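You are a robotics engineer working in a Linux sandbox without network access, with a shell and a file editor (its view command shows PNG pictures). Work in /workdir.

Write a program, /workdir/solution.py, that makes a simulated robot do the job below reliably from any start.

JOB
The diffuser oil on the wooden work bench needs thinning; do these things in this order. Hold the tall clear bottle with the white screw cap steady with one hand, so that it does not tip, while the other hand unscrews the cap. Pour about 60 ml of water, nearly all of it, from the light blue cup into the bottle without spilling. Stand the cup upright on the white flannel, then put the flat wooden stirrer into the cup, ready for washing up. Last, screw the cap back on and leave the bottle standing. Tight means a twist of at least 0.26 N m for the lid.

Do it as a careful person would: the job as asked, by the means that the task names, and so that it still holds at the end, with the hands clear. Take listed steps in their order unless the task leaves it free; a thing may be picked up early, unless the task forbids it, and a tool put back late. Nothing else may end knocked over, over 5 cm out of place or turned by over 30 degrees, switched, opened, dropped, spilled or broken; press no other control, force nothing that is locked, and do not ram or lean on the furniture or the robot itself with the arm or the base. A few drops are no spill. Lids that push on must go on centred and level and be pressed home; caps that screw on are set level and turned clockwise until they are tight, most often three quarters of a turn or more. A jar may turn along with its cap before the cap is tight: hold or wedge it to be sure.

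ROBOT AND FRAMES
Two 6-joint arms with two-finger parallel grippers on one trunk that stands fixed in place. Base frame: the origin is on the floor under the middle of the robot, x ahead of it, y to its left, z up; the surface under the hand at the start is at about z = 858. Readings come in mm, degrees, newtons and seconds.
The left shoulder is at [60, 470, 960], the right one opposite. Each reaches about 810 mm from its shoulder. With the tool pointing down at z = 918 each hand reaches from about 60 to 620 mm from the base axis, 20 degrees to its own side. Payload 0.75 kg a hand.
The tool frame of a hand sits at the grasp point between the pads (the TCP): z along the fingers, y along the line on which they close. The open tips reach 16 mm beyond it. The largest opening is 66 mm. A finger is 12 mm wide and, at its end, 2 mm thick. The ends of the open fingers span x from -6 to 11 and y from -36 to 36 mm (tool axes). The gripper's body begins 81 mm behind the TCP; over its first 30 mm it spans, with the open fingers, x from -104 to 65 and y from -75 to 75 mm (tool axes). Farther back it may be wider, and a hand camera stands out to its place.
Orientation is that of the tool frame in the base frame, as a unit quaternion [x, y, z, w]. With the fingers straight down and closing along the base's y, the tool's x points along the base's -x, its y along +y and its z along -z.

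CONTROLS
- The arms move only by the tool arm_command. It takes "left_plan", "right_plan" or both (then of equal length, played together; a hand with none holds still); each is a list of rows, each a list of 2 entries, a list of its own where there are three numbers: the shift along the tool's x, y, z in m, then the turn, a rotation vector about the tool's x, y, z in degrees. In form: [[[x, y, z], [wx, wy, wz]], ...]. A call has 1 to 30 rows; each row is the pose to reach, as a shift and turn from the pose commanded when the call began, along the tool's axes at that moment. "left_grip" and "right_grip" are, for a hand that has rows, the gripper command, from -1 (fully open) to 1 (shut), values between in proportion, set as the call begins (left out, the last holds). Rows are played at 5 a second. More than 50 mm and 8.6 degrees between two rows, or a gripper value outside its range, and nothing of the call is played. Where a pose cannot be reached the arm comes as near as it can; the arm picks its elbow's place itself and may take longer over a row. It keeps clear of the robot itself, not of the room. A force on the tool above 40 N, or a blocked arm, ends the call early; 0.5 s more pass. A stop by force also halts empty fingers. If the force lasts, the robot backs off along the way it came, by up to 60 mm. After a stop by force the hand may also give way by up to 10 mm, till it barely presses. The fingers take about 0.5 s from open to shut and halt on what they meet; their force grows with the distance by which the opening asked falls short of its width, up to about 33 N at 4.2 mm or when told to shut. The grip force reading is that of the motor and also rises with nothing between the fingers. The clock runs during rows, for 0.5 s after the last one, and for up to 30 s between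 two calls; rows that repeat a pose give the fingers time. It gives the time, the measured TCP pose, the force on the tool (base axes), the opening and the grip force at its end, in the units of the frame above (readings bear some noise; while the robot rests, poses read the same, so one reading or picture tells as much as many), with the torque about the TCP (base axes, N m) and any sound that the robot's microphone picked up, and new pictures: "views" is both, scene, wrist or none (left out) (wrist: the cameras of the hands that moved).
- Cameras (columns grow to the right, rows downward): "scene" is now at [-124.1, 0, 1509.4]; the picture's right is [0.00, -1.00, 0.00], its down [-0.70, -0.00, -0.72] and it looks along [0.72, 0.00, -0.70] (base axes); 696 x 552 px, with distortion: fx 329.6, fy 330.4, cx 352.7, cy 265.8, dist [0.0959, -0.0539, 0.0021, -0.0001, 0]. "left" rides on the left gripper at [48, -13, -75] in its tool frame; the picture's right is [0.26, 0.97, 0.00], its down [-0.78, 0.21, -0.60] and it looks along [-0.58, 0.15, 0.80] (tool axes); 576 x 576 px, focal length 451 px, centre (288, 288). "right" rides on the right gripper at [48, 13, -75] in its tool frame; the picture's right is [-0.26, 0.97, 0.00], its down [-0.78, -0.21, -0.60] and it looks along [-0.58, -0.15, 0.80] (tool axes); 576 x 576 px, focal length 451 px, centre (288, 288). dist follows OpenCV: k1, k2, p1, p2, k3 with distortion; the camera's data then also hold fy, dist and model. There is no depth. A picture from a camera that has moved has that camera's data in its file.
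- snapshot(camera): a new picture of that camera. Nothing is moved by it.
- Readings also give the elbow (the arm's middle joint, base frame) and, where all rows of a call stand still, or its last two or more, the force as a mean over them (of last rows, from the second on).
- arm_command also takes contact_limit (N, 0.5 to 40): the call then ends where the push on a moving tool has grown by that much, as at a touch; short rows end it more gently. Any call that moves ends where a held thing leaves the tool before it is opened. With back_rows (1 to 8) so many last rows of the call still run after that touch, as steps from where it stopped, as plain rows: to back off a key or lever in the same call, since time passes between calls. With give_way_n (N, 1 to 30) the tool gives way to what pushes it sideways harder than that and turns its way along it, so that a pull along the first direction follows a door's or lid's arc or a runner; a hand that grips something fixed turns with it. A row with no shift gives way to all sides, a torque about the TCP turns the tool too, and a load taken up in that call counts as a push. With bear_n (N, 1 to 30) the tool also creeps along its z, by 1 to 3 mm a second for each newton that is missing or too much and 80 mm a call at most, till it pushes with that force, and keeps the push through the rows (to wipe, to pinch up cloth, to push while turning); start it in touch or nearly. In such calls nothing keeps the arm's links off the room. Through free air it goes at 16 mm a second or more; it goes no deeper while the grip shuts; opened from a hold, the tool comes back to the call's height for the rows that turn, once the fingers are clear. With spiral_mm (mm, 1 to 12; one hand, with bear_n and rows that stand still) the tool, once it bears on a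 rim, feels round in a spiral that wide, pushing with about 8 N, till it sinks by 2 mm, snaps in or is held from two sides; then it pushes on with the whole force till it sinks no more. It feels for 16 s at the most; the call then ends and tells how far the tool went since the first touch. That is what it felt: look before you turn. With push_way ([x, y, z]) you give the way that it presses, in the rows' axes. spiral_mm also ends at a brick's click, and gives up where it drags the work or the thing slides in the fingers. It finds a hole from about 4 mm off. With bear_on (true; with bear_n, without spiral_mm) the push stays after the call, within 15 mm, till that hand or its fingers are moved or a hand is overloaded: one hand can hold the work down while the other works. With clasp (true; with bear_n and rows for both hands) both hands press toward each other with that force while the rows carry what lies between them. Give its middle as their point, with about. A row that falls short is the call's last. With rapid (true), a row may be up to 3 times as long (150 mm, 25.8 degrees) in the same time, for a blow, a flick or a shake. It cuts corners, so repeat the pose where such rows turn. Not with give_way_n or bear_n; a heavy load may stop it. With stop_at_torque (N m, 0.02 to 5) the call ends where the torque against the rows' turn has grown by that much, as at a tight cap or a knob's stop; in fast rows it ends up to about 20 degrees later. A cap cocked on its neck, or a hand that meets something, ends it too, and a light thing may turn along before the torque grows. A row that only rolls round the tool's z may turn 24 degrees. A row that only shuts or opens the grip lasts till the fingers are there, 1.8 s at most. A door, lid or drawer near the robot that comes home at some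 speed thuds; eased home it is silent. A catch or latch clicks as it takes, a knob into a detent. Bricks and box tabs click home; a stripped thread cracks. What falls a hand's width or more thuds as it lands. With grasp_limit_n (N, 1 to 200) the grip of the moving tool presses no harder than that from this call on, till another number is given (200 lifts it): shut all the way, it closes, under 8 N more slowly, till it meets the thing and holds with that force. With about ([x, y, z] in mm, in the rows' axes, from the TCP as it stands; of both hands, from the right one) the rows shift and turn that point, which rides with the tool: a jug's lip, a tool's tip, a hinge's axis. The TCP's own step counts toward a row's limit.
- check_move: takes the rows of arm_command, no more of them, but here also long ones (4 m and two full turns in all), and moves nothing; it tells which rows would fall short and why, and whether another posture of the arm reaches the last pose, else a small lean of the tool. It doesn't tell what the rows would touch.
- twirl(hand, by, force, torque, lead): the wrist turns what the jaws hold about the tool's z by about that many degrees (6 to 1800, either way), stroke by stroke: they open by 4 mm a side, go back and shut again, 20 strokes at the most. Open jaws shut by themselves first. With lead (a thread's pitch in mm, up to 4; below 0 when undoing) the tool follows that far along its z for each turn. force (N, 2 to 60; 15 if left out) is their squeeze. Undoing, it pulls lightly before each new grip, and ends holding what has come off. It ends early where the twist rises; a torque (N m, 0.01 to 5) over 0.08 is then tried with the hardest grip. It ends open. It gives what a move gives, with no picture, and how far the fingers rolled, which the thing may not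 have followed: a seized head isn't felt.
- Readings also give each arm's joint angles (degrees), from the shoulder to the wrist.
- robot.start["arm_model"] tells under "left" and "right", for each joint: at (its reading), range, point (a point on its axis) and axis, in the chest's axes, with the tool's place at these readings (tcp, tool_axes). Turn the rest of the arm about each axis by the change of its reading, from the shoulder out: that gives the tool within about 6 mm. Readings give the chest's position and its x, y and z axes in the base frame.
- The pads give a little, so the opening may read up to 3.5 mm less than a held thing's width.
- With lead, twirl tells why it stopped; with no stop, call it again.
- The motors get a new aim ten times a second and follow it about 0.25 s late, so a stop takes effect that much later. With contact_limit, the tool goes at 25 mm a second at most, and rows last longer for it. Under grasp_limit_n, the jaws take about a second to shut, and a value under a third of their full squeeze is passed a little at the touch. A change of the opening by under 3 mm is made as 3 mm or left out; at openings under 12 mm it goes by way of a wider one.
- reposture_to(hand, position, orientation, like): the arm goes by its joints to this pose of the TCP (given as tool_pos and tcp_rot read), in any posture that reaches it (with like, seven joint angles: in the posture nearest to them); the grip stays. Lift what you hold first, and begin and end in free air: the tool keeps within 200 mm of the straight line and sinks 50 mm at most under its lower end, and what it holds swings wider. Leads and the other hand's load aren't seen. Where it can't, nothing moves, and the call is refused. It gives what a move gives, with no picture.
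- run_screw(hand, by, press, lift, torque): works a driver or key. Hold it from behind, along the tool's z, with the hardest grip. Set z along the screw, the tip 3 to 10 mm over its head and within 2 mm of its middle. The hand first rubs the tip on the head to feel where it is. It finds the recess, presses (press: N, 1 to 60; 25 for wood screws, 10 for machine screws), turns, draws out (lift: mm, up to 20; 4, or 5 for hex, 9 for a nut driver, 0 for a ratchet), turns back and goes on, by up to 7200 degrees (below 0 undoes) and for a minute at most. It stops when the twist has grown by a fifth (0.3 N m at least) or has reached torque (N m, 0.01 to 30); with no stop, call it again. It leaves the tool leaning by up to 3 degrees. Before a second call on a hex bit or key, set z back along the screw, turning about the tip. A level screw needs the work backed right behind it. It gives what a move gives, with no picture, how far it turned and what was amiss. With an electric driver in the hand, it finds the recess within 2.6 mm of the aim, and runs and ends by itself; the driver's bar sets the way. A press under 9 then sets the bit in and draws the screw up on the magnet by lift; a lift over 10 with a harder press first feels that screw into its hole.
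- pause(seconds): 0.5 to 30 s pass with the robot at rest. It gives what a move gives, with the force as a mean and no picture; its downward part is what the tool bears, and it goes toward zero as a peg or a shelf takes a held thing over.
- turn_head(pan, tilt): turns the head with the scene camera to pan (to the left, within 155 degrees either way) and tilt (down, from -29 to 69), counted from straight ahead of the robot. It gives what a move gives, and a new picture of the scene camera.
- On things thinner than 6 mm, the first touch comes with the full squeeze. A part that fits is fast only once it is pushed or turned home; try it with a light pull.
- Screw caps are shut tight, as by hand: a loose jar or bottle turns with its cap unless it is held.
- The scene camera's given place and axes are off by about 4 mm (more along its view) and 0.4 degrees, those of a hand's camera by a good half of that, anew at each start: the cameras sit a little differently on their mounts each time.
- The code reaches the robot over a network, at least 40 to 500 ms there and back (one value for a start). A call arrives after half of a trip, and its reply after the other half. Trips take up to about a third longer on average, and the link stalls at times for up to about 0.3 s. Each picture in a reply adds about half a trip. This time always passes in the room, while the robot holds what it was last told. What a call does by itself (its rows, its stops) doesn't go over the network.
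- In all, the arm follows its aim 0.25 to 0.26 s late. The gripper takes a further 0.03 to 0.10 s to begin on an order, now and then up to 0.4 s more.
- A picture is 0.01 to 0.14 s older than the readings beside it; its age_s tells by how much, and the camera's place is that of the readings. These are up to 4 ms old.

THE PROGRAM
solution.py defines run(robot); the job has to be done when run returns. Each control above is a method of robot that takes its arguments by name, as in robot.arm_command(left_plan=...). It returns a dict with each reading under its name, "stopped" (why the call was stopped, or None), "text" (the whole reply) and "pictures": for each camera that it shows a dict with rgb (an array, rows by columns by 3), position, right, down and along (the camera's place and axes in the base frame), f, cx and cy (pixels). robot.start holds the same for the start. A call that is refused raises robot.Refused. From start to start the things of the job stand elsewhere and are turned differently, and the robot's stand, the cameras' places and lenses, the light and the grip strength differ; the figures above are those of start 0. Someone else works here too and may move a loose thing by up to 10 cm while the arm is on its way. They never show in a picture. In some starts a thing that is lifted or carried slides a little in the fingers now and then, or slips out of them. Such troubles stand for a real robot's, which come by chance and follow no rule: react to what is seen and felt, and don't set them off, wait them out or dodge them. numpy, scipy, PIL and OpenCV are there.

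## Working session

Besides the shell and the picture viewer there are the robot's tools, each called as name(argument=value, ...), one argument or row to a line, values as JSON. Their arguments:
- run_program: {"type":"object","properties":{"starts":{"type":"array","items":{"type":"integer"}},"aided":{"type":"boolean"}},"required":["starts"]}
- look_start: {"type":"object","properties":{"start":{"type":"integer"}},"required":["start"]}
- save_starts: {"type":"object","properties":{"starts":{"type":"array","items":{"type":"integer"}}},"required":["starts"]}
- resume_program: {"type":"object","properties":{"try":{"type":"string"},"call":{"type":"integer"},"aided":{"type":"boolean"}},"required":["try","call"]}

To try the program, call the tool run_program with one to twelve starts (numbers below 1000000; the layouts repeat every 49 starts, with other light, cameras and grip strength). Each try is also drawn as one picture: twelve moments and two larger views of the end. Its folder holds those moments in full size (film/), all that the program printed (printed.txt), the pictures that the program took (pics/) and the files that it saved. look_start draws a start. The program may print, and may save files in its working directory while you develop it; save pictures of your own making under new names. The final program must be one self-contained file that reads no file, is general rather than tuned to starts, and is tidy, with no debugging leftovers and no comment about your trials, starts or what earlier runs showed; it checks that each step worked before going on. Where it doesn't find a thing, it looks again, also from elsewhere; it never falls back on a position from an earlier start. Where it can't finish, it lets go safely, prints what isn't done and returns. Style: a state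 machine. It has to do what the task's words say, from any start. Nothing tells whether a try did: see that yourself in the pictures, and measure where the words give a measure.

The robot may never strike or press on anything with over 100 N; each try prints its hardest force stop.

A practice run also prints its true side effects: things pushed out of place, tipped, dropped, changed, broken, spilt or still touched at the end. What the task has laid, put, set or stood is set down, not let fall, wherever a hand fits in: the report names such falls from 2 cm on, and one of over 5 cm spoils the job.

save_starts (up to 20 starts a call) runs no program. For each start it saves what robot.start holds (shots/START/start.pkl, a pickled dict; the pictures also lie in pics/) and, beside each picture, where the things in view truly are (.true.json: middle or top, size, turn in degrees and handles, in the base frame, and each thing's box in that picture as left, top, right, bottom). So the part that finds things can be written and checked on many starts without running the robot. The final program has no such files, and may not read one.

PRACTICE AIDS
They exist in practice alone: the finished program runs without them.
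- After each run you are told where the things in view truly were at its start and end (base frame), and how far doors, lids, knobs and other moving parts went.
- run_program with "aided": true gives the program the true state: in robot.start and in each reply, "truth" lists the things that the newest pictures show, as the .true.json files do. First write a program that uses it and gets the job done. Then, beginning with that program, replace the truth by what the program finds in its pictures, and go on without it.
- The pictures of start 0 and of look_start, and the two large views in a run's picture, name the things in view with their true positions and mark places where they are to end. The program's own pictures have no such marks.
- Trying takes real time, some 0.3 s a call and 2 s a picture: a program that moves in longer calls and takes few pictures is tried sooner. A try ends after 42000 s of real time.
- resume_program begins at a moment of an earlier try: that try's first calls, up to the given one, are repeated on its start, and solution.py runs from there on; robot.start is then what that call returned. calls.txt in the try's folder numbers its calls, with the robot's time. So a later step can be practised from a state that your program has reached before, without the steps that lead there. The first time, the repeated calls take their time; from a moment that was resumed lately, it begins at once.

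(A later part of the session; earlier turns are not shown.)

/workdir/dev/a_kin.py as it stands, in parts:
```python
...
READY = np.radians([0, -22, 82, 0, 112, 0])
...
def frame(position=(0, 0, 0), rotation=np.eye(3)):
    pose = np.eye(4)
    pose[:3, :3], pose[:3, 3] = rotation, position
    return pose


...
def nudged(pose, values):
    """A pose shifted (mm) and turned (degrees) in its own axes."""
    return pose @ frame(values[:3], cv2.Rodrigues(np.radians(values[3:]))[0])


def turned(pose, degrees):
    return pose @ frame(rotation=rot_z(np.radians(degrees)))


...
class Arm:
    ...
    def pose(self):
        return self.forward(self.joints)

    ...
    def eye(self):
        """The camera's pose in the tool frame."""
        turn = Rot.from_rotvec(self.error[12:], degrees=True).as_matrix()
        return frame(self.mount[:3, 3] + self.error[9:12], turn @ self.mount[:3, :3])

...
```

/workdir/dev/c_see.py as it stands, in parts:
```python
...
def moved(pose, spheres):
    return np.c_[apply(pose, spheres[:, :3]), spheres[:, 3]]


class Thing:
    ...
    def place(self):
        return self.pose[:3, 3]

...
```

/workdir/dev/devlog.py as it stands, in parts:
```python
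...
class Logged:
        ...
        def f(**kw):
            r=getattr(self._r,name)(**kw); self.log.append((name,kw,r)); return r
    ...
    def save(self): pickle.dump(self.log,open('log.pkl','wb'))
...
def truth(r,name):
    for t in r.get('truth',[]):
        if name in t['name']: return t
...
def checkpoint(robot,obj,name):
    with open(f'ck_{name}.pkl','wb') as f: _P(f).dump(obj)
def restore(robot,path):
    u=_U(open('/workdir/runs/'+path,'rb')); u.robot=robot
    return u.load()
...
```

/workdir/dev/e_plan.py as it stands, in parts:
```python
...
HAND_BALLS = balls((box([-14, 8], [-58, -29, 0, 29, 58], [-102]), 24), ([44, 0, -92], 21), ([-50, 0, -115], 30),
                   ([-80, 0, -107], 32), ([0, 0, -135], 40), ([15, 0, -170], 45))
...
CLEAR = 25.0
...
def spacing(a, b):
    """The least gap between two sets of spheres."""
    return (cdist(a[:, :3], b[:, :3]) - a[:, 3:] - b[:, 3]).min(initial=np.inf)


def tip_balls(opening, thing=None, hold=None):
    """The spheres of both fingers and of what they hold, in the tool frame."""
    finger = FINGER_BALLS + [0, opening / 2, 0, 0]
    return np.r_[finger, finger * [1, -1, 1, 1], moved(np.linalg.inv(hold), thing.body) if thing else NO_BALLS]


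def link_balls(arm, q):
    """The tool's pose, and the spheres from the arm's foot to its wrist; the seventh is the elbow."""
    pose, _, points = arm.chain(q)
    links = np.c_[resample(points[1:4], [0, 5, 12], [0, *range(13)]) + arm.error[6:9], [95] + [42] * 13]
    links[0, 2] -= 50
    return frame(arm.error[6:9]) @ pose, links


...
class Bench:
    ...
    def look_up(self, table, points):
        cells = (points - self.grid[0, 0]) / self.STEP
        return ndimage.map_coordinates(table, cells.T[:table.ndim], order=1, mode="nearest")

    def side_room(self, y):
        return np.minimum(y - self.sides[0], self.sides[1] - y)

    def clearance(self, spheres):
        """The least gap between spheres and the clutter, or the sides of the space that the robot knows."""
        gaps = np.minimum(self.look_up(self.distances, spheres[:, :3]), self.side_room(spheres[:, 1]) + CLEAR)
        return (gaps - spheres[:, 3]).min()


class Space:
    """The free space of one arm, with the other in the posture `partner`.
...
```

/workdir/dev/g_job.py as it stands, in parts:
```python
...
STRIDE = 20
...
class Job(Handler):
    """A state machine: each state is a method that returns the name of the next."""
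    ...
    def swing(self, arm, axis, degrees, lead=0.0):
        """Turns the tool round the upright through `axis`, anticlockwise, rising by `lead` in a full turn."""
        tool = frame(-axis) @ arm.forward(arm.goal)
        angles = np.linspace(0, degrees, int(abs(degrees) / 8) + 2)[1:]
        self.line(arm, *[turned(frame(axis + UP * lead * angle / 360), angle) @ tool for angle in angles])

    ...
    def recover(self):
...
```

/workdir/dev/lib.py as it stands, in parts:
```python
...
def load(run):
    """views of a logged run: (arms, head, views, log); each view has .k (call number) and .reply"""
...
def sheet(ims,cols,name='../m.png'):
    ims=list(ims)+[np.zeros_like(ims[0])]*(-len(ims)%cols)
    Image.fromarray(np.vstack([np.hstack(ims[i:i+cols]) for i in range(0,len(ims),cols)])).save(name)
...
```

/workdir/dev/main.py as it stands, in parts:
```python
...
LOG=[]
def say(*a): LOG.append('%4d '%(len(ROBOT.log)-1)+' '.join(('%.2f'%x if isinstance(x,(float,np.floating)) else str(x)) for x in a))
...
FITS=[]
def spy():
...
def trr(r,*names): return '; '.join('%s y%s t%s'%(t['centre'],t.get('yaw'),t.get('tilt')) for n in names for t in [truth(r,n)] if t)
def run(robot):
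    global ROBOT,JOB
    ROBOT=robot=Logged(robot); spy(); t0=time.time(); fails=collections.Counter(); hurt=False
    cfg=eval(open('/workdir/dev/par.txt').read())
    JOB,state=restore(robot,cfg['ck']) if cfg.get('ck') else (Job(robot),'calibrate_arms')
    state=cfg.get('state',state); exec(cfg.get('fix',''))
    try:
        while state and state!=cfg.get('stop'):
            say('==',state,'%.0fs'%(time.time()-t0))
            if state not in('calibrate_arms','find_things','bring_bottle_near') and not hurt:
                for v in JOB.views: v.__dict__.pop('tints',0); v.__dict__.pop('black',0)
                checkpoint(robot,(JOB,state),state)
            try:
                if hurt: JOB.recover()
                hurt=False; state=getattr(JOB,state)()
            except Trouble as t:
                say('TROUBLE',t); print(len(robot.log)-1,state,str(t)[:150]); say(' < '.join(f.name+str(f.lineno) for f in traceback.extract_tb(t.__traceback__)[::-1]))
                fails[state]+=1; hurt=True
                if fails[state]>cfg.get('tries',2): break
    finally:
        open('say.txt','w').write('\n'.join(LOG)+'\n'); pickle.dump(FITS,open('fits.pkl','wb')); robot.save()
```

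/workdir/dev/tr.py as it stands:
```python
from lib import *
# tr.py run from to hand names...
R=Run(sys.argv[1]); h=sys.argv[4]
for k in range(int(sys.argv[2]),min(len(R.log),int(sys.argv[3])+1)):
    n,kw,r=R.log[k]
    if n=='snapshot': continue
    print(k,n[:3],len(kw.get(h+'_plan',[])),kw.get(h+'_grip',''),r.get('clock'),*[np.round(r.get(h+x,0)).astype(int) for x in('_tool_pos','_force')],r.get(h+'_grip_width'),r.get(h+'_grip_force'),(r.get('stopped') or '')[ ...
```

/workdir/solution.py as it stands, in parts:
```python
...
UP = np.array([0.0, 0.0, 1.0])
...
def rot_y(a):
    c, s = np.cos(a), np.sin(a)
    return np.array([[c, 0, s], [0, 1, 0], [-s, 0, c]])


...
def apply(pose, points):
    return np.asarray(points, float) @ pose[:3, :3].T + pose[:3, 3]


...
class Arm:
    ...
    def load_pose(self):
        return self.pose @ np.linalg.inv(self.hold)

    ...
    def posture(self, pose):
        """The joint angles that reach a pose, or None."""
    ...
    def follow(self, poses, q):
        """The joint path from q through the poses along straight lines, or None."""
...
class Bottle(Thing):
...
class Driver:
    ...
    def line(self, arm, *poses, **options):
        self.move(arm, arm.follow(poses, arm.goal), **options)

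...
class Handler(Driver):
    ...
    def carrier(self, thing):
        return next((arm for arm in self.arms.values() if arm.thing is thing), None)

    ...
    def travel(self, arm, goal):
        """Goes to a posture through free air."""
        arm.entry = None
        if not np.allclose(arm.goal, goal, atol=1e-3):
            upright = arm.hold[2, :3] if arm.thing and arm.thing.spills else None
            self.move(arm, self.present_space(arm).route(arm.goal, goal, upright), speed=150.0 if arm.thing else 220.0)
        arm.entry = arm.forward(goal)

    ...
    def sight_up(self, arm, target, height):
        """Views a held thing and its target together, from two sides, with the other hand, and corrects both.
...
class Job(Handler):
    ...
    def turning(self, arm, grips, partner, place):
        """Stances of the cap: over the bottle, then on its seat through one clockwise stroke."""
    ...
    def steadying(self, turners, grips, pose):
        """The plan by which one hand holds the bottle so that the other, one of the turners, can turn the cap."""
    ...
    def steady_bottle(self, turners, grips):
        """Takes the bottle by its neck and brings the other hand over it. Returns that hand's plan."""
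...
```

```bash
cd /workdir/dev && python3 tr.py 028_start6 212 218 left lid "oil bottle"; python3 tr.py 028_start8 196 201 right lid "oil bottle"
cat > dry.py <<'E'
from lib import *
import lib, traceback
G=vars(lib)
class FV:
    def __init__(s,arm): s.pose=arm.pose@arm.eye()
class Dry(Job):
    def call(s,*a,**k): s.n+=1; return {'stopped':None}
    def send(s,aims,**k):
        s.n+=1; s.t+=0.5+0.2*max(map(len,aims.values()))
        for a,r in aims.items(): a.aim=r[-1]; a.read=a.goal-a.zero
        return {'stopped':None}
    def view(s,arm): return FV(arm)
    def scene(s,*a): return None
    def anchor(s,arm): pass
    def grip(s,arm,o): arm.opening=o; return o
    def shut(s,arm,t):
        arm.opening=t.girth
        if not s.holder: s.ev.append(arm.name[0]+':'+t.name[:3])
    def seek(s,t,*a): return frame(np.r_[s.rng.normal(size=2)*1.2,0])@t.pose,0.7
    def shift_cap(s,arm,h): Job.shift_cap(s,arm,h); return True
    def stride(s,arm,axis,lead=0.):
        s.swing(arm,axis,-STRIDE,lead); s.turn+=STRIDE*(arm.opening<40); return float(s.turn>260)
    def map_bench(s,z):
        s.visited=np.concatenate([s.visited]+[t.spheres for t in s.things if t.pose is not None]); sp=s.visited
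        s.bench.sides=sp[:,1].min(initial=-530)-70,sp[:,1].max(initial=480)+120
    def check_hold(s,arm):
        if s.rough and s.rng.uniform()<0.1:
            v=s.rng.uniform(-1,1,6)*[5,0,5,0,12,0]; arm.hold=nudged(arm.hold,v); s.ev.append('slide')
    def mover(s,names):
        T=[t for t in s.things if t.pose is not None and t.name in names]; t=T[s.rng.integers(len(T))]
        for _ in range(50):
            d=s.rng.uniform(-100,100,2)
            if np.hypot(*d)>100: continue
            p=turned(frame([*d,0])@t.pose,s.rng.uniform(-20,20)); sp=moved(p,t.body)
            if t is s.flannel: sp[:,3]=25
            o=np.concatenate([x.spheres for x in s.things if x.pose is not None and x is not t])
            if (s.bench.look_up(s.bench.bare,sp[:,:3])-sp[:,3]).min()>8 and (cdist(sp[:,:2],o[:,:2])-sp[:,3:]-o[:,3]).min()>25 and abs(p[1,3])<max(470,abs(t.place[1])) and p[0,3]<max(560,t.place[0]):
                t.pose=p; s.ev.append('mv-'+t.name[:3]); s.map_bench(0); return
G['fit_outline']=lambda parts,views,guess,*a: (guess,0.9)
G['fit_held']=lambda t,views,guess,*a: (guess,0.9)
def world_job(n,seed):
    J=restore(None,f'worlds/ck_{n}.pkl')[0]; J.__class__=Dry; J.n=J.t=J.turn=0; J.ev=[]; J.rng=np.random.default_rng([n,seed]); J.rough=seed>0
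    class r: start=pickle.load(open('/workdir/shots/0/start.pkl','rb'))
    for k,v in vars(Job(r)).items(): J.__dict__.setdefault(k,v)
    for a in J.arms.values(): a.goal=READY.copy(); a.read=a.goal-a.zero; a.aim=a.read; a.opening=66; a.entry=None
    return J
MOVES={'bring_bottle_near':['bottle'],'pour':['cup','bottle'],'stand_cup':['flannel'],'dip_stirrer':['stirrer'],'set_cap_on':['cap','bottle']}
def dry(n,seed,stop=None):
    J=world_job(n,seed); state='bring_bottle_near'; t0=time.time(); fails=collections.Counter(); hurt=False; seen=set()
    while state and state!=stop:
        if state not in seen and J.rough and state in MOVES and J.rng.uniform()<0.5: J.mover(MOVES[state])
        seen.add(state)
        try:
            if hurt: J.recover()
            hurt=False; state=getattr(J,state)()
        except Trouble as t:
            e='[%s: %s %s]'%(state,str(t)[:40],'<'.join(f.name for f in traceback.extract_tb(t.__traceback__)[-1:1:-1]))
            if e not in J.ev: J.ev.append(e)
            fails[state]+=1; hurt=True
            if fails[state]>2 or stop=='trouble': break
    J.line_='%s %2d/%d %3.0fs sim%3.0f %s'%('FAIL' if state else 'trbl' if fails else 'ok  ',n,seed,time.time()-t0,J.t,' '.join(J.ev))
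    return J
WORLDS=sorted(int(f.split('_')[-1][:-4]) for f in glob.glob('/workdir/runs/worlds/ck_*.pkl'))
if __name__=='__main__':
    for seed in eval(sys.argv[1]):
        for n in (eval(sys.argv[2]) if len(sys.argv)>2 else WORLDS): print(dry(n,seed).line_,flush=True)
E
timeout 500 python3 dry.py [0] [0,17,19]
```

```text
212 arm 7  461.2 [ 534   57 1109] [ 23 -21  12] 35.8 33.0  [ 533   61 1101] t1 [536  63 973] t0
213 arm 2  462.2 [ 537   60 1107] [-22  18 -12] 35.8 33.1  [ 536   64 1099] t1 [536  63 973] t0
214 arm 2  463.3 [ 535   58 1107] [ 12 -11   0] 35.8 33.2  [ 535   62 1100] t1 [536  63 973] t0
215 arm 6  465.1 [ 534   58 1102] [ 24 -19  12] 35.8 32.8  [ 534   63 1094] t1 [536  63 973] t0
216 arm 5  475.6 [ 538   56 1078] [-6  5 -3] 35.8 33.3 stopped in row 5  [ 539   61 1072] t1 [537  62 974] t1
217 rep 0  476.5 [ 538   56 1078] [-6  5 -5] 35.6 32.5  [ 539   61 1072] t1 [537  62 974] t1
218 arm 4 -0.696969696969697 478.1 [ 538   56 1078] [-8  7 -7] 55.6 0.0  [ 538   62 1072] t1 [537  62 974] t1
196 arm 3  507.5 [ 444  -67 1120] [20 13  8] 36.2 33.3  [ 443  -66 1112] t1 [443 -65 957] t0
197 arm 6  509.6 [ 443  -67 1097] [20 12  8] 36.2 32.5  [ 443  -67 1089] t1 [443 -65 957] t0
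198 arm 2  511.0 [ 443  -66 1092] [ 1 -1  5] 36.2 33.0  [ 442  -65 1084] t1 [443 -65 957] t0
199 arm 6  513.2 [ 442  -65 1087] [15  8 14] 36.2 32.7  [ 442  -64 1079] t0 [443 -65 957] t0
200 arm 5  524.0 [ 445  -63 1079] [-5 -3 -1] 35.8 32.8 stopped in row 5  [ 445  -61 1072] t15 [444 -65 958] t1
201 rep 0  525.1 [ 445  -63 1079] [-12  -7  -7] 35.8 33.4  [ 444  -61 1072] t15 [443 -65 957] t1
ok    0/0  10s sim323 l:bot r:bot l:cup l:sti l:cap r:bot
ok   17/0   5s sim350 r:bot l:cup l:sti r:sti l:cap r:bot
ok   19/0   8s sim395 r:bot l:bot r:cup l:sti r:sti r:cap l:bot
```

```bash
cd /workdir/dev && (nohup python3 dry.py "range(0,12)" > /tmp/dry1.txt 2>&1 &)
python3 - <<'E'
s=open('/workdir/dev/main.py').read()
i=s.index('def run(robot)')
open('/workdir/dev/spy.py','w').write(s[:i])
open('/workdir/dev/main.py','w').write(s[i:])
E
cat > mk.sh <<'E'
#!/bin/bash
cd /workdir/dev; cat [a-z]_*.py devlog.py spy.py $1 > ../solution.py
E
cat > exp15.py <<'E'
def run(robot):
    global ROBOT,JOB
    ROBOT=robot=Logged(robot); spy(); t0=time.time()
    J=JOB=Job(robot); state='calibrate_arms'; hurt=False
    try:
        for _ in range(8):
            if state=='pour': break
            try:
                if hurt: J.recover()
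                hurt=False; state=getattr(J,state)()
            except Trouble as t: say('TROUBLE',t); hurt=True
        arm=J.carrier(J.cap)
        for _ in range(3):
          try:
            plan=J.steadying([arm],[(0,arm.hold)],J.bottle.pose)
            hover=J.turning(arm,[(0,arm.hold)],plan.arm.posture(plan.stances[1]@plan.hold),J.bottle.place)
            J.travel(arm,hover.path[0]); J.sight_up(arm,J.bottle,170); foot=J.bottle.place
            plan=J.steady_bottle([arm],[(0,arm.hold)]); break
          except Trouble as t: say('TROUBLE',t); J.recover()
        mouth=frame(foot+UP*Bottle.MOUTH,plan.stances[0][:3,:3]); R=mouth[:3,:3]
        J.mouth=mouth
        for v in J.views: v.__dict__.pop('tints',0); v.__dict__.pop('black',0)
        checkpoint(robot,(J,''),'hook'); say('CK')
        def rel():
            a,b=truth(J.reply,'lid'),truth(J.reply,'oil bottle')
            return '%s t%s/%s'%(np.round((np.array(a['centre'])-b['centre']-[0,0,121.5])@R).astype(int),a.get('tilt'),b.get('tilt')) if a and b else ''
        def est(): return np.round(apply(np.linalg.inv(mouth),arm.load_pose[:3,3])).astype(int)
        for sign,off in [(1,(0,0)),(-1,(0,0)),(1,(0,3)),(-1,(0,3)),(1,(0,-3)),(-1,(0,-3)),(1,(3,0)),(-1,(-3,0)),(1,(-3,0)),(-1,(3,0))]:
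            m=mouth@frame((*off,0)); o=''
            P=[m@frame((a*sign,0,h),rot_y(np.radians(t*sign)))@arm.hold for a,h,t in ((6,14,14),(6,-4,14),(-4,-7,14),(-3,-13,0),(0,-20,0))]
            if not arm.follow(P,arm.goal): say('unreach',sign); continue
            for p in P:
                J.line(arm,p,speed=20.,spin=15.); o+=' | %s'%rel()
            say('HOOK',sign,off,o,est(),'%.0fs'%(time.time()-t0))
            J.line(arm,frame([*arm.load_pose[:2,3],mouth[2,3]+16],R)@arm.hold,speed=30.)
            J.check_hold(arm); J.scene()
    finally:
        open('say.txt','w').write('\n'.join(LOG)+'\n'); pickle.dump(FITS,open('fits.pkl','wb')); robot.save()
E
./mk.sh exp15.py
```

```text
(no output)
```

run_program(
  starts=[8,6,4,10],
  aided=true,
)

```text
start 8: the program ran to its end; ended at 378 s after 157 calls; force stops 0; side effects: scent oil is still touched; scent oil/cap is still touched; picture: runs/030_start8/film.png
truly, at the start (base frame, mm): diffuser oil bottle middle [444.0, -65.0, 957.0], turned -108.0 degrees; soaking beaker middle [442.0, 326.0, 893.0], turned 34.0 degrees; face flannel middle [414.0, -224.0, 854.0], its own corners [[330.0, -146.0, 854.0], [337.0, -303.0, 854.0], [494.0, -300.0, 854.0], [487.0, -143.0, 854.0]], 100% lying open; wooden stirrer middle [334.0, 219.0, 854.0], turned -113.0 degrees; stud press lever middle [659.0, -335.0, 1078.0], turned to -0.0 degrees (shut 0.0, open 32.0); spare brush head middle [542.0, 546.0, 858.0], turned -96.0 degrees; make-up brush middle [556.0, 422.0, 858.0], turned -74.0 degrees; leather tab middle [597.0, -379.0, 855.0], turned -98.0 degrees; lid middle [444.0, -65.0, 1052.0], turned -108.0 degrees; wide-tooth comb middle [623.0, 525.0, 853.0], turned -80.0 degrees
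truly, at the end (base frame, mm): diffuser oil bottle middle [443.0, -66.0, 957.0], turned -95.0 degrees; soaking beaker middle [442.0, 326.0, 893.0], turned 34.0 degrees; face flannel middle [414.0, -224.0, 854.0], its own corners [[330.0, -146.0, 854.0], [337.0, -303.0, 854.0], [494.0, -300.0, 854.0], [487.0, -143.0, 854.0]], 100% lying open; wooden stirrer middle [334.0, 219.0, 854.0], turned -113.0 degrees; lid middle [443.0, -66.0, 1094.0], turned -144.0 degrees; electric toothbrush middle [631.0, -6.0, 958.0], turned -86.0 degrees; label roll middle [613.0, -168.0, 866.0], turned -86.0 degrees; laundry tag middle [584.0, 101.0, 851.0], turned -81.0 degrees; leather tab middle [590.0, -279.0, 855.0], turned -78.0 degrees; rechargeable battery middle [588.0, 185.0, 862.0], turned -86.0 degrees; stud press lever middle [659.0, -335.0, 1078.0], turned to -0.0 degrees (shut 0.0, open 32.0); lid middle [761.0, 3.0, 899.0], turned -86.0 degrees; rechargeable battery middle [586.0, 215.0, 862.0], turned -86.0 degrees; body butter jar middle [761.0, 3.0, 875.0], turned -86.0 degrees; salt scoop middle [666.0, 177.0, 866.0], turned -86.0 degrees; battery tray middle [585.0, 231.0, 857.0], turned -86.0 degrees
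truly, parts that move: stud press lever turns from 0 (shut) to 32 (open) degrees: -0 at the start, -0 to -0 on the way, -0 at the end; stud press ram slides from 0 (shut) to 37 (open) mm: 0 at the start, 0 to 0 on the way, 0 at the end; hot towel cabinet door turns from 0 (shut) to 88 (open) degrees: 0 at the start, 0 to 0 on the way, 0 at the end; electric toothbrush power button slides from 0 (shut) to 3 (open) mm: -0 at the start, -0 to -0 on the way, -0 at the end; battery tester test button slides from 0 (shut) to 3 (open) mm: -0 at the start, -0 to -0 on the way, -0 at the end; label printer print button slides from 0 (shut) to 3 (open) mm: -0 at the start, -0 to -0 on the way, -0 at the end

start 6: the program ran to its end; ended at 287 s after 126 calls; force stops 0; side effects: scent oil is still touched; scent oil/cap is still touched; picture: runs/030_start6/film.png
truly, at the start (base frame, mm): diffuser oil bottle middle [537.0, 67.0, 973.0], turned 136.0 degrees; soaking beaker middle [375.0, 297.0, 909.0], turned -31.0 degrees; face flannel middle [484.0, -170.0, 870.0], its own corners [[396.0, -97.0, 870.0], [410.0, -254.0, 870.0], [567.0, -242.0, 870.0], [553.0, -85.0, 870.0]], 100% lying open; wooden stirrer middle [364.0, 151.0, 870.0], turned 56.0 degrees; make-up brush middle [593.0, 482.0, 874.0], turned -71.0 degrees; spare brush head middle [573.0, 605.0, 874.0], turned -93.0 degrees; rechargeable battery middle [626.0, 337.0, 878.0], turned -83.0 degrees
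truly, at the end (base frame, mm): diffuser oil bottle middle [535.0, 64.0, 974.0], turned 147.0 degrees; soaking beaker middle [375.0, 297.0, 909.0], turned -31.0 degrees; face flannel middle [484.0, -170.0, 870.0], its own corners [[396.0, -97.0, 870.0], [410.0, -254.0, 870.0], [567.0, -242.0, 870.0], [553.0, -85.0, 870.0]], 100% lying open; wooden stirrer middle [364.0, 151.0, 870.0], turned 56.0 degrees; lid middle [537.0, 63.0, 1108.0], turned 62.0 degrees; electric toothbrush middle [690.0, 58.0, 974.0], turned -83.0 degrees; laundry tag middle [637.0, 163.0, 867.0], turned -78.0 degrees; rechargeable battery middle [637.0, 247.0, 878.0], turned -83.0 degrees; label roll middle [679.0, -104.0, 882.0], turned -83.0 degrees; rechargeable battery middle [633.0, 277.0, 878.0], turned -83.0 degrees; salt scoop middle [715.0, 243.0, 882.0], turned -83.0 degrees; battery tray middle [631.0, 293.0, 873.0], turned -83.0 degrees; lid middle [819.0, 74.0, 915.0], turned -83.0 degrees; rechargeable battery middle [630.0, 309.0, 878.0], turned -83.0 degrees; body butter jar middle [819.0, 74.0, 891.0], turned -83.0 degrees; rechargeable battery middle [626.0, 337.0, 878.0], turned -83.0 degrees
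truly, parts that move: stud press lever turns from 0 (shut) to 32 (open) degrees: -0 at the start, -0 to -0 on the way, -0 at the end; stud press ram slides from 0 (shut) to 37 (open) mm: 0 at the start, 0 to 0 on the way, 0 at the end; electric toothbrush power button slides from 0 (shut) to 3 (open) mm: -0 at the start, -0 to -0 on the way, -0 at the end; battery tester test button slides from 0 (shut) to 3 (open) mm: -0 at the start, -0 to -0 on the way, -0 at the end

start 4: the program ran to its end; ended at 355 s after 157 calls; force stops 0; side effects: scent oil is still touched; scent oil/cap is still touched; picture: runs/030_start4/film.png
truly, at the start (base frame, mm): diffuser oil bottle middle [461.0, 115.0, 967.0], turned 58.0 degrees; soaking beaker middle [403.0, 487.0, 903.0], turned 9.0 degrees; face flannel middle [355.0, -95.0, 863.0], its own corners [[280.0, -9.0, 863.0], [269.0, -166.0, 863.0], [426.0, -179.0, 863.0], [436.0, -22.0, 863.0]], 100% lying open; wooden stirrer middle [413.0, 269.0, 863.0], turned -138.0 degrees; stud press lever middle [586.0, -231.0, 1088.0], turned to -0.0 degrees (shut 0.0, open 32.0); make-up brush middle [564.0, 532.0, 867.0], turned -80.0 degrees; lid middle [461.0, 115.0, 1062.0], turned 58.0 degrees; rechargeable battery middle [574.0, 384.0, 871.0], turned -92.0 degrees; hot towel cabinet door middle [673.0, -479.0, 992.0], turned to 0.0 degrees (shut 0.0, open 88.0); face flannel middle [558.0, -590.0, 863.0], its own corners [[481.0, -533.0, 863.0], [476.0, -631.0, 863.0], [634.0, -644.0, 863.0], [638.0, -546.0, 863.0]], 100% lying open; rechargeable battery middle [573.0, 356.0, 871.0], turned -92.0 degrees; rechargeable battery middle [572.0, 324.0, 871.0], turned -92.0 degrees; battery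 tray middle [572.0, 340.0, 866.0], turned -92.0 degrees; leather tab middle [521.0, -268.0, 865.0], turned -104.0 degrees; rechargeable battery middle [571.0, 294.0, 871.0], turned -92.0 degrees; spare brush head middle [563.0, 658.0, 868.0], turned -102.0 degrees
truly, at the end (base frame, mm): diffuser oil bottle middle [461.0, 117.0, 967.0], turned 68.0 degrees; soaking beaker middle [403.0, 487.0, 903.0], turned 9.0 degrees; face flannel middle [355.0, -95.0, 863.0], its own corners [[280.0, -9.0, 863.0], [269.0, -166.0, 863.0], [426.0, -179.0, 863.0], [436.0, -22.0, 863.0]], 100% lying open; wooden stirrer middle [413.0, 269.0, 863.0], turned -138.0 degrees; lid middle [462.0, 117.0, 1105.0], turned 23.0 degrees; electric toothbrush middle [594.0, 99.0, 968.0], turned -92.0 degrees; laundry tag middle [558.0, 211.0, 861.0], turned -87.0 degrees; label roll middle [558.0, -60.0, 875.0], turned -92.0 degrees; rechargeable battery middle [571.0, 294.0, 871.0], turned -92.0 degrees; rechargeable battery middle [572.0, 324.0, 871.0], turned -92.0 degrees; lid middle [724.0, 95.0, 909.0], turned -92.0 degrees; salt scoop middle [647.0, 278.0, 875.0], turned -92.0 degrees; battery tray middle [572.0, 340.0, 866.0], turned -92.0 degrees; body butter jar middle [724.0, 95.0, 885.0], turned -92.0 degrees; rechargeable battery middle [573.0, 356.0, 871.0], turned -92.0 degrees; battery tester middle [728.0, 220.0, 879.0], turned -92.0 degrees
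truly, parts that move: stud press lever turns from 0 (shut) to 32 (open) degrees: -0 at the start, -0 to -0 on the way, -0 at the end; hot towel cabinet door turns from 0 (shut) to 88 (open) degrees: 0 at the start, 0 to 0 on the way, 0 at the end; stud press ram slides from 0 (shut) to 37 (open) mm: 0 at the start, 0 to 0 on the way, 0 at the end; hot towel cabinet switch slides from 0 (shut) to 14 (open) mm: 0 at the start, 0 to 0 on the way, 0 at the end; electric toothbrush power button slides from 0 (shut) to 3 (open) mm: -0 at the start, -0 to -0 on the way, -0 at the end; battery tester test button slides from 0 (shut) to 3 (open) mm: -0 at the start, -0 to -0 on the way, -0 at the end; label printer print button slides from 0 (shut) to 3 (open) mm: -0 at the start, -0 to -0 on the way, -0 at the end

start 10: the program ran to its end; ended at 294 s after 126 calls; force stops 0; side effects: scent oil is still touched; scent oil/cap is still touched; picture: runs/030_start10/film.png
truly, at the start (base frame, mm): diffuser oil bottle middle [499.0, 13.0, 958.0], turned 16.0 degrees; soaking beaker middle [395.0, 357.0, 894.0], turned -69.0 degrees; face flannel middle [446.0, -180.0, 854.0], its own corners [[360.0, -104.0, 854.0], [370.0, -261.0, 854.0], [527.0, -254.0, 854.0], [517.0, -97.0, 854.0]], 100% lying open; wooden stirrer middle [420.0, 178.0, 854.0], turned 167.0 degrees; make-up brush middle [572.0, 469.0, 858.0], turned -73.0 degrees; spare brush head middle [555.0, 594.0, 859.0], turned -95.0 degrees; stud press lever middle [693.0, -285.0, 1079.0], turned to -0.0 degrees (shut 0.0, open 32.0); rechargeable battery middle [601.0, 323.0, 862.0], turned -85.0 degrees
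truly, at the end (base frame, mm): diffuser oil bottle middle [499.0, 13.0, 958.0], turned 23.0 degrees; soaking beaker middle [395.0, 357.0, 894.0], turned -69.0 degrees; face flannel middle [446.0, -180.0, 854.0], its own corners [[360.0, -104.0, 854.0], [370.0, -261.0, 854.0], [527.0, -254.0, 854.0], [517.0, -97.0, 854.0]], 100% lying open; wooden stirrer middle [420.0, 178.0, 854.0], turned 167.0 degrees; lid middle [499.0, 12.0, 1097.0], turned -21.0 degrees; electric toothbrush middle [658.0, 44.0, 959.0], turned -85.0 degrees; laundry tag middle [608.0, 149.0, 852.0], turned -80.0 degrees; label roll middle [643.0, -119.0, 866.0], turned -85.0 degrees; laundry tag middle [710.0, -32.0, 852.0], turned -92.0 degrees; rechargeable battery middle [610.0, 234.0, 862.0], turned -85.0 degrees; lid middle [787.0, 56.0, 900.0], turned -85.0 degrees; rechargeable battery middle [607.0, 264.0, 862.0], turned -85.0 degrees; leather tab middle [623.0, -231.0, 856.0], turned -77.0 degrees; body butter jar middle [787.0, 56.0, 876.0], turned -85.0 degrees; salt scoop middle [688.0, 227.0, 866.0], turned -85.0 degrees; battery tray middle [605.0, 280.0, 857.0], turned -85.0 degrees
truly, parts that move: stud press lever turns from 0 (shut) to 32 (open) degrees: -0 at the start, -0 to -0 on the way, -0 at the end; stud press ram slides from 0 (shut) to 37 (open) mm: 0 at the start, 0 to 0 on the way, 0 at the end; hot towel cabinet door turns from 0 (shut) to 88 (open) degrees: 0 at the start, 0 to 0 on the way, 0 at the end; electric toothbrush power button slides from 0 (shut) to 3 (open) mm: -0 at the start, -0 to -0 on the way, -0 at the end; battery tester test button slides from 0 (shut) to 3 (open) mm: -0 at the start, -0 to -0 on the way, -0 at the end; label printer print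 button slides from 0 (shut) to 3 (open) mm: -0 at the start, -0 to -0 on the way, -0 at the end
```

```bash
cd /workdir/dev; for s in 8 6 4 10; do ./S 030_start$s 0 400 | grep -E "^--|HOOK|TROUB|CK|check_hold" | sed 's/check_hold held cap//' | awk '/HOOK/{printf "%s", $0; next}{print}'; done; grep -c ok /tmp/dry1.txt; grep -v "^ok" /tmp/dry1.txt | cut -c1-230
```

```text
-- 030_start8
 56  [ 0.2 0.1 -0.6 0.2 -0.7 0. ] 0.67
 66  [-0.1 -0.1 0. 0. 0.3 -0. ] 0.75
 77 CK
 82 HOOK 1 (0, 0) | [10 1 14] t13/0 | [10 2 0] t13/0 | [ 3 1 -2] t13/0 | [-1 1 -8] t1/0 | [ 0 0 -18] t1/0 [ 1 1  84  [ 1. 0.1 3.4 0. -1.6 -0. ] 0.72
 90 HOOK -1 (0, 0) | [-11 0 14] t13/0 | [-11 -1 -2] t14/0 | [-3 0 -8] t13/0 | [ 1 0 -16] t1/0 | [ -1 0 -20] t1/0 92  [-0.2 0.1 0.1 -0.2 0.1 0. ] 0.72
 98 HOOK 1 (0, 3) | [10 4 10] t15/0 | [10 5 0] t14/0 | [5 5 0] t14/1 | [0 4 0] t1/1 | [2 2 0] t2/0 [2 3 2] 493s 100  [-0.9 -0. 0.4 -0. 3.4 -0. ] 0.75
 106 HOOK -1 (0, 3) | [-10 2 14] t14/0 | [-10 2 -2] t14/0 | [-3 0 -8] t14/0 | [ 1 0 -14] t1/0 | [ -1 0 -20] t1/0 108  [ 0.1 0.1 -0. -0. 0.1 -0. ] 0.72
 114 HOOK 1 (0, -3) | [10 -4 10] t15/0 | [10 -2 0] t14/0 | [ 2 -1 -4] t14/0 | [ -1 0 -12] t1/0 | [ 1 -1 -22] t1/1 [ 1  116  [ 0. -0.1 -0.1 0.1 0.3 -0. ] 0.69
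 122 HOOK -1 (0, -3) | [-10 -2 14] t13/0 | [-10 -4 0] t14/0 | [-6 -5 0] t14/2 | [ 1 -1 -16] t2/1 | [ 0 -1 -20] t1/ 124  [-0.2 -0.1 0. 0. 0.6 -0. ] 0.75
 130 HOOK 1 (3, 0) | [13 0 10] t15/0 | [13 1 -2] t15/0 | [ 3 1 -6] t15/0 | [ -1 0 -12] t1/0 | [ 1 -1 -20] t1/0 [ 2  132  [ 0.2 -0. -0.1 -0.2 -0.4 0. ] 0.68
 138 HOOK -1 (-3, 0) | [-13 1 14] t13/0 | [-12 -1 -2] t14/0 | [-3 0 -8] t13/0 | [ 0 1 -16] t1/0 | [ -2 0 -20] t1/ 140  [-0.1 -0. 0.1 0.1 0.4 -0. ] 0.75
 146 HOOK 1 (-3, 0) | [ 8 1 10] t15/0 | [ 8 1 -2] t14/0 | [ 1 1 -6] t14/1 | [ -3 1 -12] t1/1 | [ -1 0 -22] t0/1 [ -2  148  [ 0.1 -0. -0.1 0.1 -0.2 -0. ] 0.73
 154 HOOK -1 (3, 0) | [-6 0 14] t13/1 | [-5 0 -4] t14/0 | [-3 -2 -8] t13/1 | [ 2 -2 -16] t1/1 | [ 1 -1 -20] t1/0 [ 1  156  [ 0.2 0. -0.1 -0.1 -0.2 -0. ] 0.71
-- 030_start6
 64  [ 2.2 -0.1 -2.4 -0.2 1.5 0. ] 0.72
 75  [ 0.2 0. 0.1 -0.3 -0.8 -0. ] 0.68
 86 CK
 91 HOOK -1 (0, 0) | [-11 -3 16] t15/0 | [-11 -4 0] t16/0 | [-6 -2 0] t16/2 | [ 1 -1 -12] t1/1 | [ -1 0 -16] t1/0 93  [ 3.2 -1.2 2. 0.4 -13.2 0. ] 0.54
 99 HOOK -1 (0, 3) | [-9 1 14] t2/0 | [-11 -1 0] t3/0 | [ 0 0 -6] t2/0 | [ 2 1 -12] t9/0 | [ 1 1 -12] t8/0 [ 1  101  [-2.4 -0.4 1.5 -0.5 9.1 0.1] 0.82
 107 HOOK -1 (0, -3) | [-8 -4 12] t15/0 | [-10 -5 2] t16/0 | [-6 -5 2] t16/2 | [-1 -4 0] t3/2 | [-3 -4 0] t3/1 [-1 -3  109  [ 1.2 0.2 -0.4 0.2 -0.4 0. ] 0.66
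 115 HOOK -1 (-3, 0) | [-13 -2 12] t15/1 | [-14 -2 -2] t15/1 | [-6 0 -2] t15/2 | [-3 1 0] t2/1 | [-4 1 0] t3/1 [-2  117  [ 0.3 0.1 -0.1 -0.1 -0.5 0. ] 0.72
 123 HOOK -1 (3, 0) | [-8 -2 14] t14/1 | [-9 -2 0] t15/1 | [-1 0 -4] t14/2 | [ 2 0 -16] t0/1 | [ 1 -1 -20] t0/1 [ 4  125  [-0.2 -0. 0.1 0. 0.4 -0. ] 0.75
-- 030_start4
 56  [-1. -0.1 -2. -0.8 0.2 -0. ] 0.90
 66  [-0.2 -0.1 0.1 -0.1 0.3 0. ] 0.93
 77 CK
 82 HOOK 1 (0, 0) | [13 1 12] t13/0 | [13 1 -2] t12/0 | [5 1 0] t12/1 | [2 1 0] t3/0 | [3 1 0] t1/0 [ 0 -1 0] 412s 84  [ 4.3 2.8 2.1 -0.4 4.3 0.1] 0.85
 90 HOOK -1 (0, 0) | [-12 -2 12] t15/0 | [-11 -3 -2] t16/0 | [-2 0 -6] t15/1 | [ 1 -1 -14] t1/0 | [ -1 0 -18] t1/0 92  [ 0.6 0.4 -0.2 0.8 -0.7 -0. ] 0.80
 98 HOOK 1 (0, 3) | [ 7 1 12] t14/0 | [8 1 0] t14/0 | [ 2 2 -4] t13/1 | [ -2 2 -14] t0/1 | [ -1 1 -22] t1/1 [ 0 3  100  [-0.4 0.1 0. 0.6 1.3 -0. ] 0.77
 106 HOOK -1 (0, 3) | [-11 1 14] t14/1 | [-10 -1 -2] t15/0 | [-3 -1 -6] t14/0 | [ 1 0 -14] t0/0 | [ -1 2 -20] t0/0 108  [-0.3 0. 0.1 0.2 0.4 -0. ] 0.81
 114 HOOK 1 (0, -3) | [ 8 -6 12] t14/0 | [ 9 -5 2] t13/0 | [ 2 -1 -4] t13/1 | [ -1 0 -10] t1/0 | [ 0 -1 -20] t1/0 [ 2  116  [ 0.1 0. -0.1 0. -0. -0. ] 0.75
 122 HOOK -1 (0, -3) | [-11 -6 14] t14/0 | [-11 -6 0] t16/0 | [-7 -7 2] t15/2 | [-4 -7 0] t2/1 | [-3 -5 0] t1/0 [-1  124  [-0.7 0. 0.1 -0. 2.6 -0. ] 0.79
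 130 HOOK 1 (3, 0) | [10 -1 12] t13/0 | [10 -1 0] t13/0 | [ 3 0 -6] t13/0 | [ -1 -1 -12] t1/0 | [ 1 -1 -20] t0/0 [ 3  132  [-1.1 0.1 -0.2 0.4 3.5 -0. ] 0.83
 138 HOOK -1 (-3, 0) | [-15 -2 14] t15/0 | [-16 -4 -2] t15/0 | [-9 -4 0] t16/1 | [-3 -1 0] t3/1 | [-4 -1 0] t3/0 [-1  140  [ 0.1 -0. -0.1 0.2 0.3 0. ] 0.90
 146 HOOK 1 (-3, 0) | [ 4 -1 12] t13/0 | [ 6 0 -2] t12/0 | [ 0 1 -4] t12/1 | [ -3 0 -12] t1/1 | [ -3 0 -20] t1/1 [ -2  148  [ 0. 0. -0. 0.1 -0. -0. ] 0.89
 154 HOOK -1 (3, 0) | [-8 -2 14] t15/1 | [-8 -3 2] t16/0 | [-3 -4 0] t16/2 | [ 2 -2 -14] t0/1 | [ 0 -1 -22] t2/0 [ 4  156  [-1.1 0.1 -0.2 0.5 3. -0. ] 0.91
-- 030_start10
 64  [ 0.5 0.5 -0.7 0. 0.4 -0. ] 0.76
 75  [ 0.2 -0. -0. 0.2 0.2 -0. ] 0.71
 86 CK
 91 HOOK -1 (0, 0) | [-10 -2 16] t15/0 | [-12 -2 -2] t15/0 | [-3 -1 -2] t15/1 | [ 1 -1 -12] t1/0 | [ -1 0 -18] t1/0 93  [ 1.4 -0.4 0.6 0.3 -0.2 -0. ] 0.79
 99 HOOK -1 (0, 3) | [-11 1 14] t14/0 | [-11 0 -2] t15/0 | [-4 1 -6] t15/0 | [ 0 1 -12] t1/0 | [ 0 1 -16] t1/0 101  [-0.2 0. -0.1 0. 0.5 0. ] 0.78
 107 HOOK -1 (0, -3) | [-12 -4 14] t15/0 | [-12 -5 0] t15/0 | [-8 -5 0] t16/2 | [-1 -5 0] t2/2 | [-3 -3 0] t2/0 [-1  109  [ 0.3 -0. 0.2 0.2 -0.5 -0. ] 0.75
 115 HOOK -1 (-3, 0) | [-15 0 14] t14/0 | [-15 -1 -2] t15/0 | [-4 1 -4] t15/0 | [ -1 0 -12] t0/0 | [ -1 1 -16] t1/ 117  [-0.4 0.1 -0. 0.2 0. 0. ] 0.74
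 123 HOOK -1 (3, 0) | [-9 0 14] t14/0 | [-8 -1 0] t15/0 | [-2 -2 -4] t14/1 | [ 2 0 -12] t0/1 | [ 0 -1 -18] t0/0 [ 4  125  [0.1 0.1 0. 0.1 0.4 0. ] 0.75
97
FAIL  7/0   4s sim151 r:bot l:cup [stand_cup: there is no place to put the cup down put_aside<fetch]
FAIL  9/0   3s sim172 r:bot l:cup l:sti [dip_stirrer: the left arm cannot reach where it has t move<travel<park]
FAIL 37/0  20s sim 46 l:bot [bring_bottle_near: the left arm cannot reach where it has t move<travel<put_aside]
FAIL  4/1   3s sim196 r:bot slide mv-bot l:cup mv-fla mv-sti [dip_stirrer: the stirrer is out of reach surround<pick<fetch]
FAIL  7/1  12s sim219 r:bot mv-bot slide l:cup mv-fla r:cup l:sti [dip_stirrer: there is no place to put the stirrer dow put_aside<fetch]
FAIL 10/1   4s sim229 mv-bot r:bot mv-bot l:cup slide r:cup [dip_stirrer: the stirrer is out of reach surround<pick<fetch]
FAIL 12/1   4s sim245 r:bot mv-bot l:cup slide mv-fla slide mv-sti l:sti mv-bot [set_cap_on: no hand can take the cap where it has to fetch]
FAIL 19/1  12s sim 41 mv-bot r:bot [bring_bottle_near: the right arm cannot reach where it has  move<travel<put_aside]
FAIL 37/1  19s sim 47 l:bot [bring_bottle_near: the left arm cannot reach where it has t move<travel<put_aside]
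FAIL  1/2   5s sim295 mv-bot r:bot slide mv-cup l:cup mv-fla r:cup mv-sti l:sti r:sti mv-bot [set_cap_on: no hand can take the cap where it has to fetch]
FAIL  9/2   3s sim173 r:bot l:cup mv-sti l:sti [dip_stirrer: the left arm cannot reach where it has t move<travel<park]
trbl 12/2   5s sim365 mv-bot r:bot slide l:cup l:sti mv-bot l:cap [set_cap_on: the right arm cannot reach where it has  move<travel<surround<steady_bottle] r:bot
trbl 37/2  24s sim388 l:bot [bring_bottle_near: the left arm cannot reach where it has t move<travel<put_aside] r:bot mv-cup l:cup r:cup r:sti mv-cap l:cap r:bot
FAIL  0/3   9s sim299 l:bot r:bot mv-bot l:cup mv-sti l:sti r:sti slide mv-bot [set_cap_on: no hand can take the cap where it has to fetch]
FAIL  7/3   3s sim158 r:bot mv-cup l:cup mv-fla [stand_cup: there is no place to put the cup down put_aside<fetch]
trbl  8/3   7s sim440 l:bot mv-bot l:cup r:cup l:sti slide mv-bot [set_cap_on: no hand can take the cap where it has to fetch] r:cap l:cap r:bot
FAIL  9/3   3s sim173 mv-bot r:bot mv-cup l:cup slide mv-sti l:sti [dip_stirrer: the left arm cannot reach where it has t move<travel<park]
FAIL 10/3   3s sim177 r:bot mv-bot l:cup mv-fla l:sti [dip_stirrer: the left arm cannot reach where it has t move<travel<park]
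FAIL 16/3   7s sim300 mv-bot l:bot r:bot mv-cup l:cup r:cup mv-sti l:sti slide mv-bot [set_cap_on: no hand can take the cap where it has to fetch]
FAIL 19/3   6s sim257 mv-bot r:bot l:bot mv-cup r:cup mv-sti [dip_stirrer: the stirrer is out of reach surround<pick<fetch]
FAIL 37/3  20s sim 47 l:bot [bring_bottle_near: the left arm cannot reach where it has t move<travel<put_aside]
FAIL  0/4   8s sim196 l:bot r:bot l:cup slide mv-fla l:sti [dip_stirrer: the left arm cannot reach where it has t move<travel<park]
FAIL  4/4   3s sim194 mv-bot r:bot l:cup mv-fla [dip_stirrer: the stirrer is out of reach surround<pick<fetch]
FAIL  7/4   4s sim154 mv-bot l:bot l:cup [stand_cup: there is no place to put the cup down put_aside<fetch]
FAIL  8/4  12s sim157 mv-bot l:bot slide l:bot l:cup slide [stand_cup: the left arm cannot reach where it has t move<travel<park<put_aside<fetch] [stand_cup: the left arm cannot reach where it has t move<travel<park]
FAIL  9/4   3s sim173 r:bot l:cup slide l:sti [dip_stirrer: the left arm cannot reach where it has t move<travel<park]
FAIL 19/4   7s sim328 r:bot l:bot r:cup mv-fla l:sti r:sti mv-bot [set_cap_on: no hand can take the cap where it has to fetch]
FAIL  1/5   5s sim149 mv-bot r:bot l:cup mv-fla [stand_cup: there is no place to put the cup down put_aside<fetch]
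trbl  3/5  15s sim395 mv-bot l:bot [bring_bottle_near: the left arm cannot reach where it has t move<travel<put_aside] r:bot mv-bot l:cup r:cup mv-sti r:sti mv-bot l:cap r:bot
FAIL  7/5   4s sim229 mv-bot r:bot mv-bot l:cup mv-fla r:cup slide l:sti [dip_stirrer: there is no place to put the stirrer dow put_aside<fetch]
FAIL 19/5  11s sim 42 mv-bot r:bot [bring_bottle_near: the right arm cannot reach where it has  move<travel<put_aside]
FAIL 37/5  21s sim 47 l:bot [bring_bottle_near: the left arm cannot reach where it has t move<travel<put_aside]
FAIL  2/6   5s sim229 r:bot mv-bot l:cup slide mv-fla r:cup l:sti [dip_stirrer: there is no place to put the stirrer dow put_aside<fetch]
FAIL  5/6   4s sim248 r:bot l:cup mv-fla l:sti slide mv-bot [set_cap_on: no hand can take the cap where it has to fetch]
FAIL 16/6   7s sim177 l:bot r:bot mv-bot l:cup mv-fla [stand_cup: there is no place to put the cup down put_aside<fetch]
FAIL 29/6   4s sim245 mv-bot r:bot l:cup mv-fla l:sti mv-bot [set_cap_on: no hand can take the cap where it has to fetch]
FAIL  0/7   3s sim198 mv-bot r:bot slide l:cup mv-fla mv-sti [dip_stirrer: the stirrer is out of reach surround<pick<fetch]
FAIL  4/7   3s sim198 r:bot slide mv-cup l:cup mv-fla mv-sti [dip_stirrer: the stirrer is out of reach surround<pick<fetch]
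FAIL  7/7   4s sim219 mv-bot r:bot l:cup slide mv-fla r:cup l:sti [dip_stirrer: there is no place to put the stirrer dow put_aside<fetch]
trbl 10/7   6s sim406 r:bot mv-bot [pour: the left arm cannot reach where it has t move<travel<surround<pick<fetch] l:cup r:cup mv-sti l:sti slide r:sti slide l:cap r:bot
```

```bash
cd /workdir/dev && pkill -f dry.py; cat > top.py <<'E'
from dry import *
def top(J,qs=(),s=0.5):
    b=J.bench; h=(b.distances==0)[:,:,:20].sum(2)*8; over=(b.distances==0)[:,:,25]
    img=np.dstack([255-h*1.2-40*(h>0),255-h*1.2-40*(h>0)-25*(b.bare<=0),255-h*1.2-60*over]).clip(0,255).astype(np.uint8)
    img=np.vstack([np.full((20,*img.shape[1:]),230,np.uint8),img]); img=cv2.resize(img[::-1,::-1],None,fx=8*s,fy=8*s,interpolation=0)
    P=lambda p:(int((796-p[1])*s),int((896-p[0])*s))
    for t,c in zip(J.things,[(0,120,255),(0,0,0),(200,120,0),(0,180,0),(255,0,255)]):
        if t.pose is not None:
            for p in t.spheres: cv2.circle(img,P(p),int(p[3]*s),c,1)
    for a,q in list(qs) or [(a,a.goal) for a in J.arms.values()]:
        pose,l=link_balls(a,q)
        for p in np.r_[l,moved(pose,np.r_[tip_balls(a.opening,a.thing,a.hold),HAND_BALLS])]: cv2.circle(img,P(p),int(p[3]*s),(255,0,0),1)
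    return img[int(100*s):]
def why(sp,q):
    pose, links = link_balls(sp.arm, q); hand = moved(pose, np.r_[sp.tips, HAND_BALLS]); whole = np.r_[hand, links[5:]]; wary = whole[sp.exempt:]
    return dict(clut=sp.bench.clearance(whole), far=spacing(whole, sp.far), near=spacing(wary, sp.near),z=(wary[:, 2] - wary[:, 3]).min() - sp.bench.z, self=spacing(hand[:-2], links) + CLEAR,side=sp.bench.side_room(links[6, 1]) - 85)
def W(sp,q): return ' '.join('%s=%d'%(k,v) for k,v in why(sp,q).items() if v<40)
E
cat > t.py <<'E'
from top import *
ims=[]; last={}
f=Space.route
def r(sp,a,b,u=None):
    o=f(sp,a,b,u)
    if o is None: print('  route',np.degrees(a),np.degrees(b),'\n   ',[W(sp,q) for q in np.linspace(a,b,30)[[0,1,2,3,5,10,20,29]]])
    return o
Space.route=r
for n,s in [(9,0),(37,0),(19,1),(7,0),(4,4),(10,1)]:
    J=dry(n,s,'trouble'); print(J.line_); ims.append(top(J,s=.45))
sheet(ims,2)
E
python3 t.py
```

```text
  route [  71.3   44.9   81.5 -145.5   50.7  152.6] [  0. -22.  82.   0. 112.   0.] 
    ['far=25 near=22', 'far=35 near=36', 'far=32', 'far=7', 'far=-1', 'clut=4', 'clut=11', '']
FAIL  9/0   2s sim171 r:bot l:cup l:sti [dip_stirrer: the left arm cannot reach where it has t move<travel<park]
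  route [  59.6   30.5   77.7 -108.3   36.9  -64.7] [ 48.2  27.8  82.3 118.1  30.6  56.1] 
    ['', 'z=31', 'z=22', 'z=17', 'z=18', 'far=21', '', '']
FAIL 37/0   5s sim 14 l:bot [bring_bottle_near: the left arm cannot reach where it has t move<travel<put_aside]
  route [ -6.6   2.1 121.6  99.   69.8  55.4] [  65.4   -1.8  126.6 -101.2   67.6  -53.9] 
    ['', 'z=27', 'z=11', 'z=-2', 'z=-23', 'z=-48', 'z=-43', '']
FAIL 19/1   4s sim 12 mv-bot r:bot [bring_bottle_near: the right arm cannot reach where it has  move<travel<put_aside]
FAIL  7/0   2s sim116 r:bot l:cup [stand_cup: there is no place to put the cup down put_aside<fetch]
FAIL  4/4   2s sim141 mv-bot r:bot l:cup mv-fla [dip_stirrer: the stirrer is out of reach surround<pick<fetch]
FAIL 10/1   3s sim168 mv-bot r:bot mv-bot l:cup slide r:cup [dip_stirrer: the stirrer is out of reach surround<pick<fetch]
```

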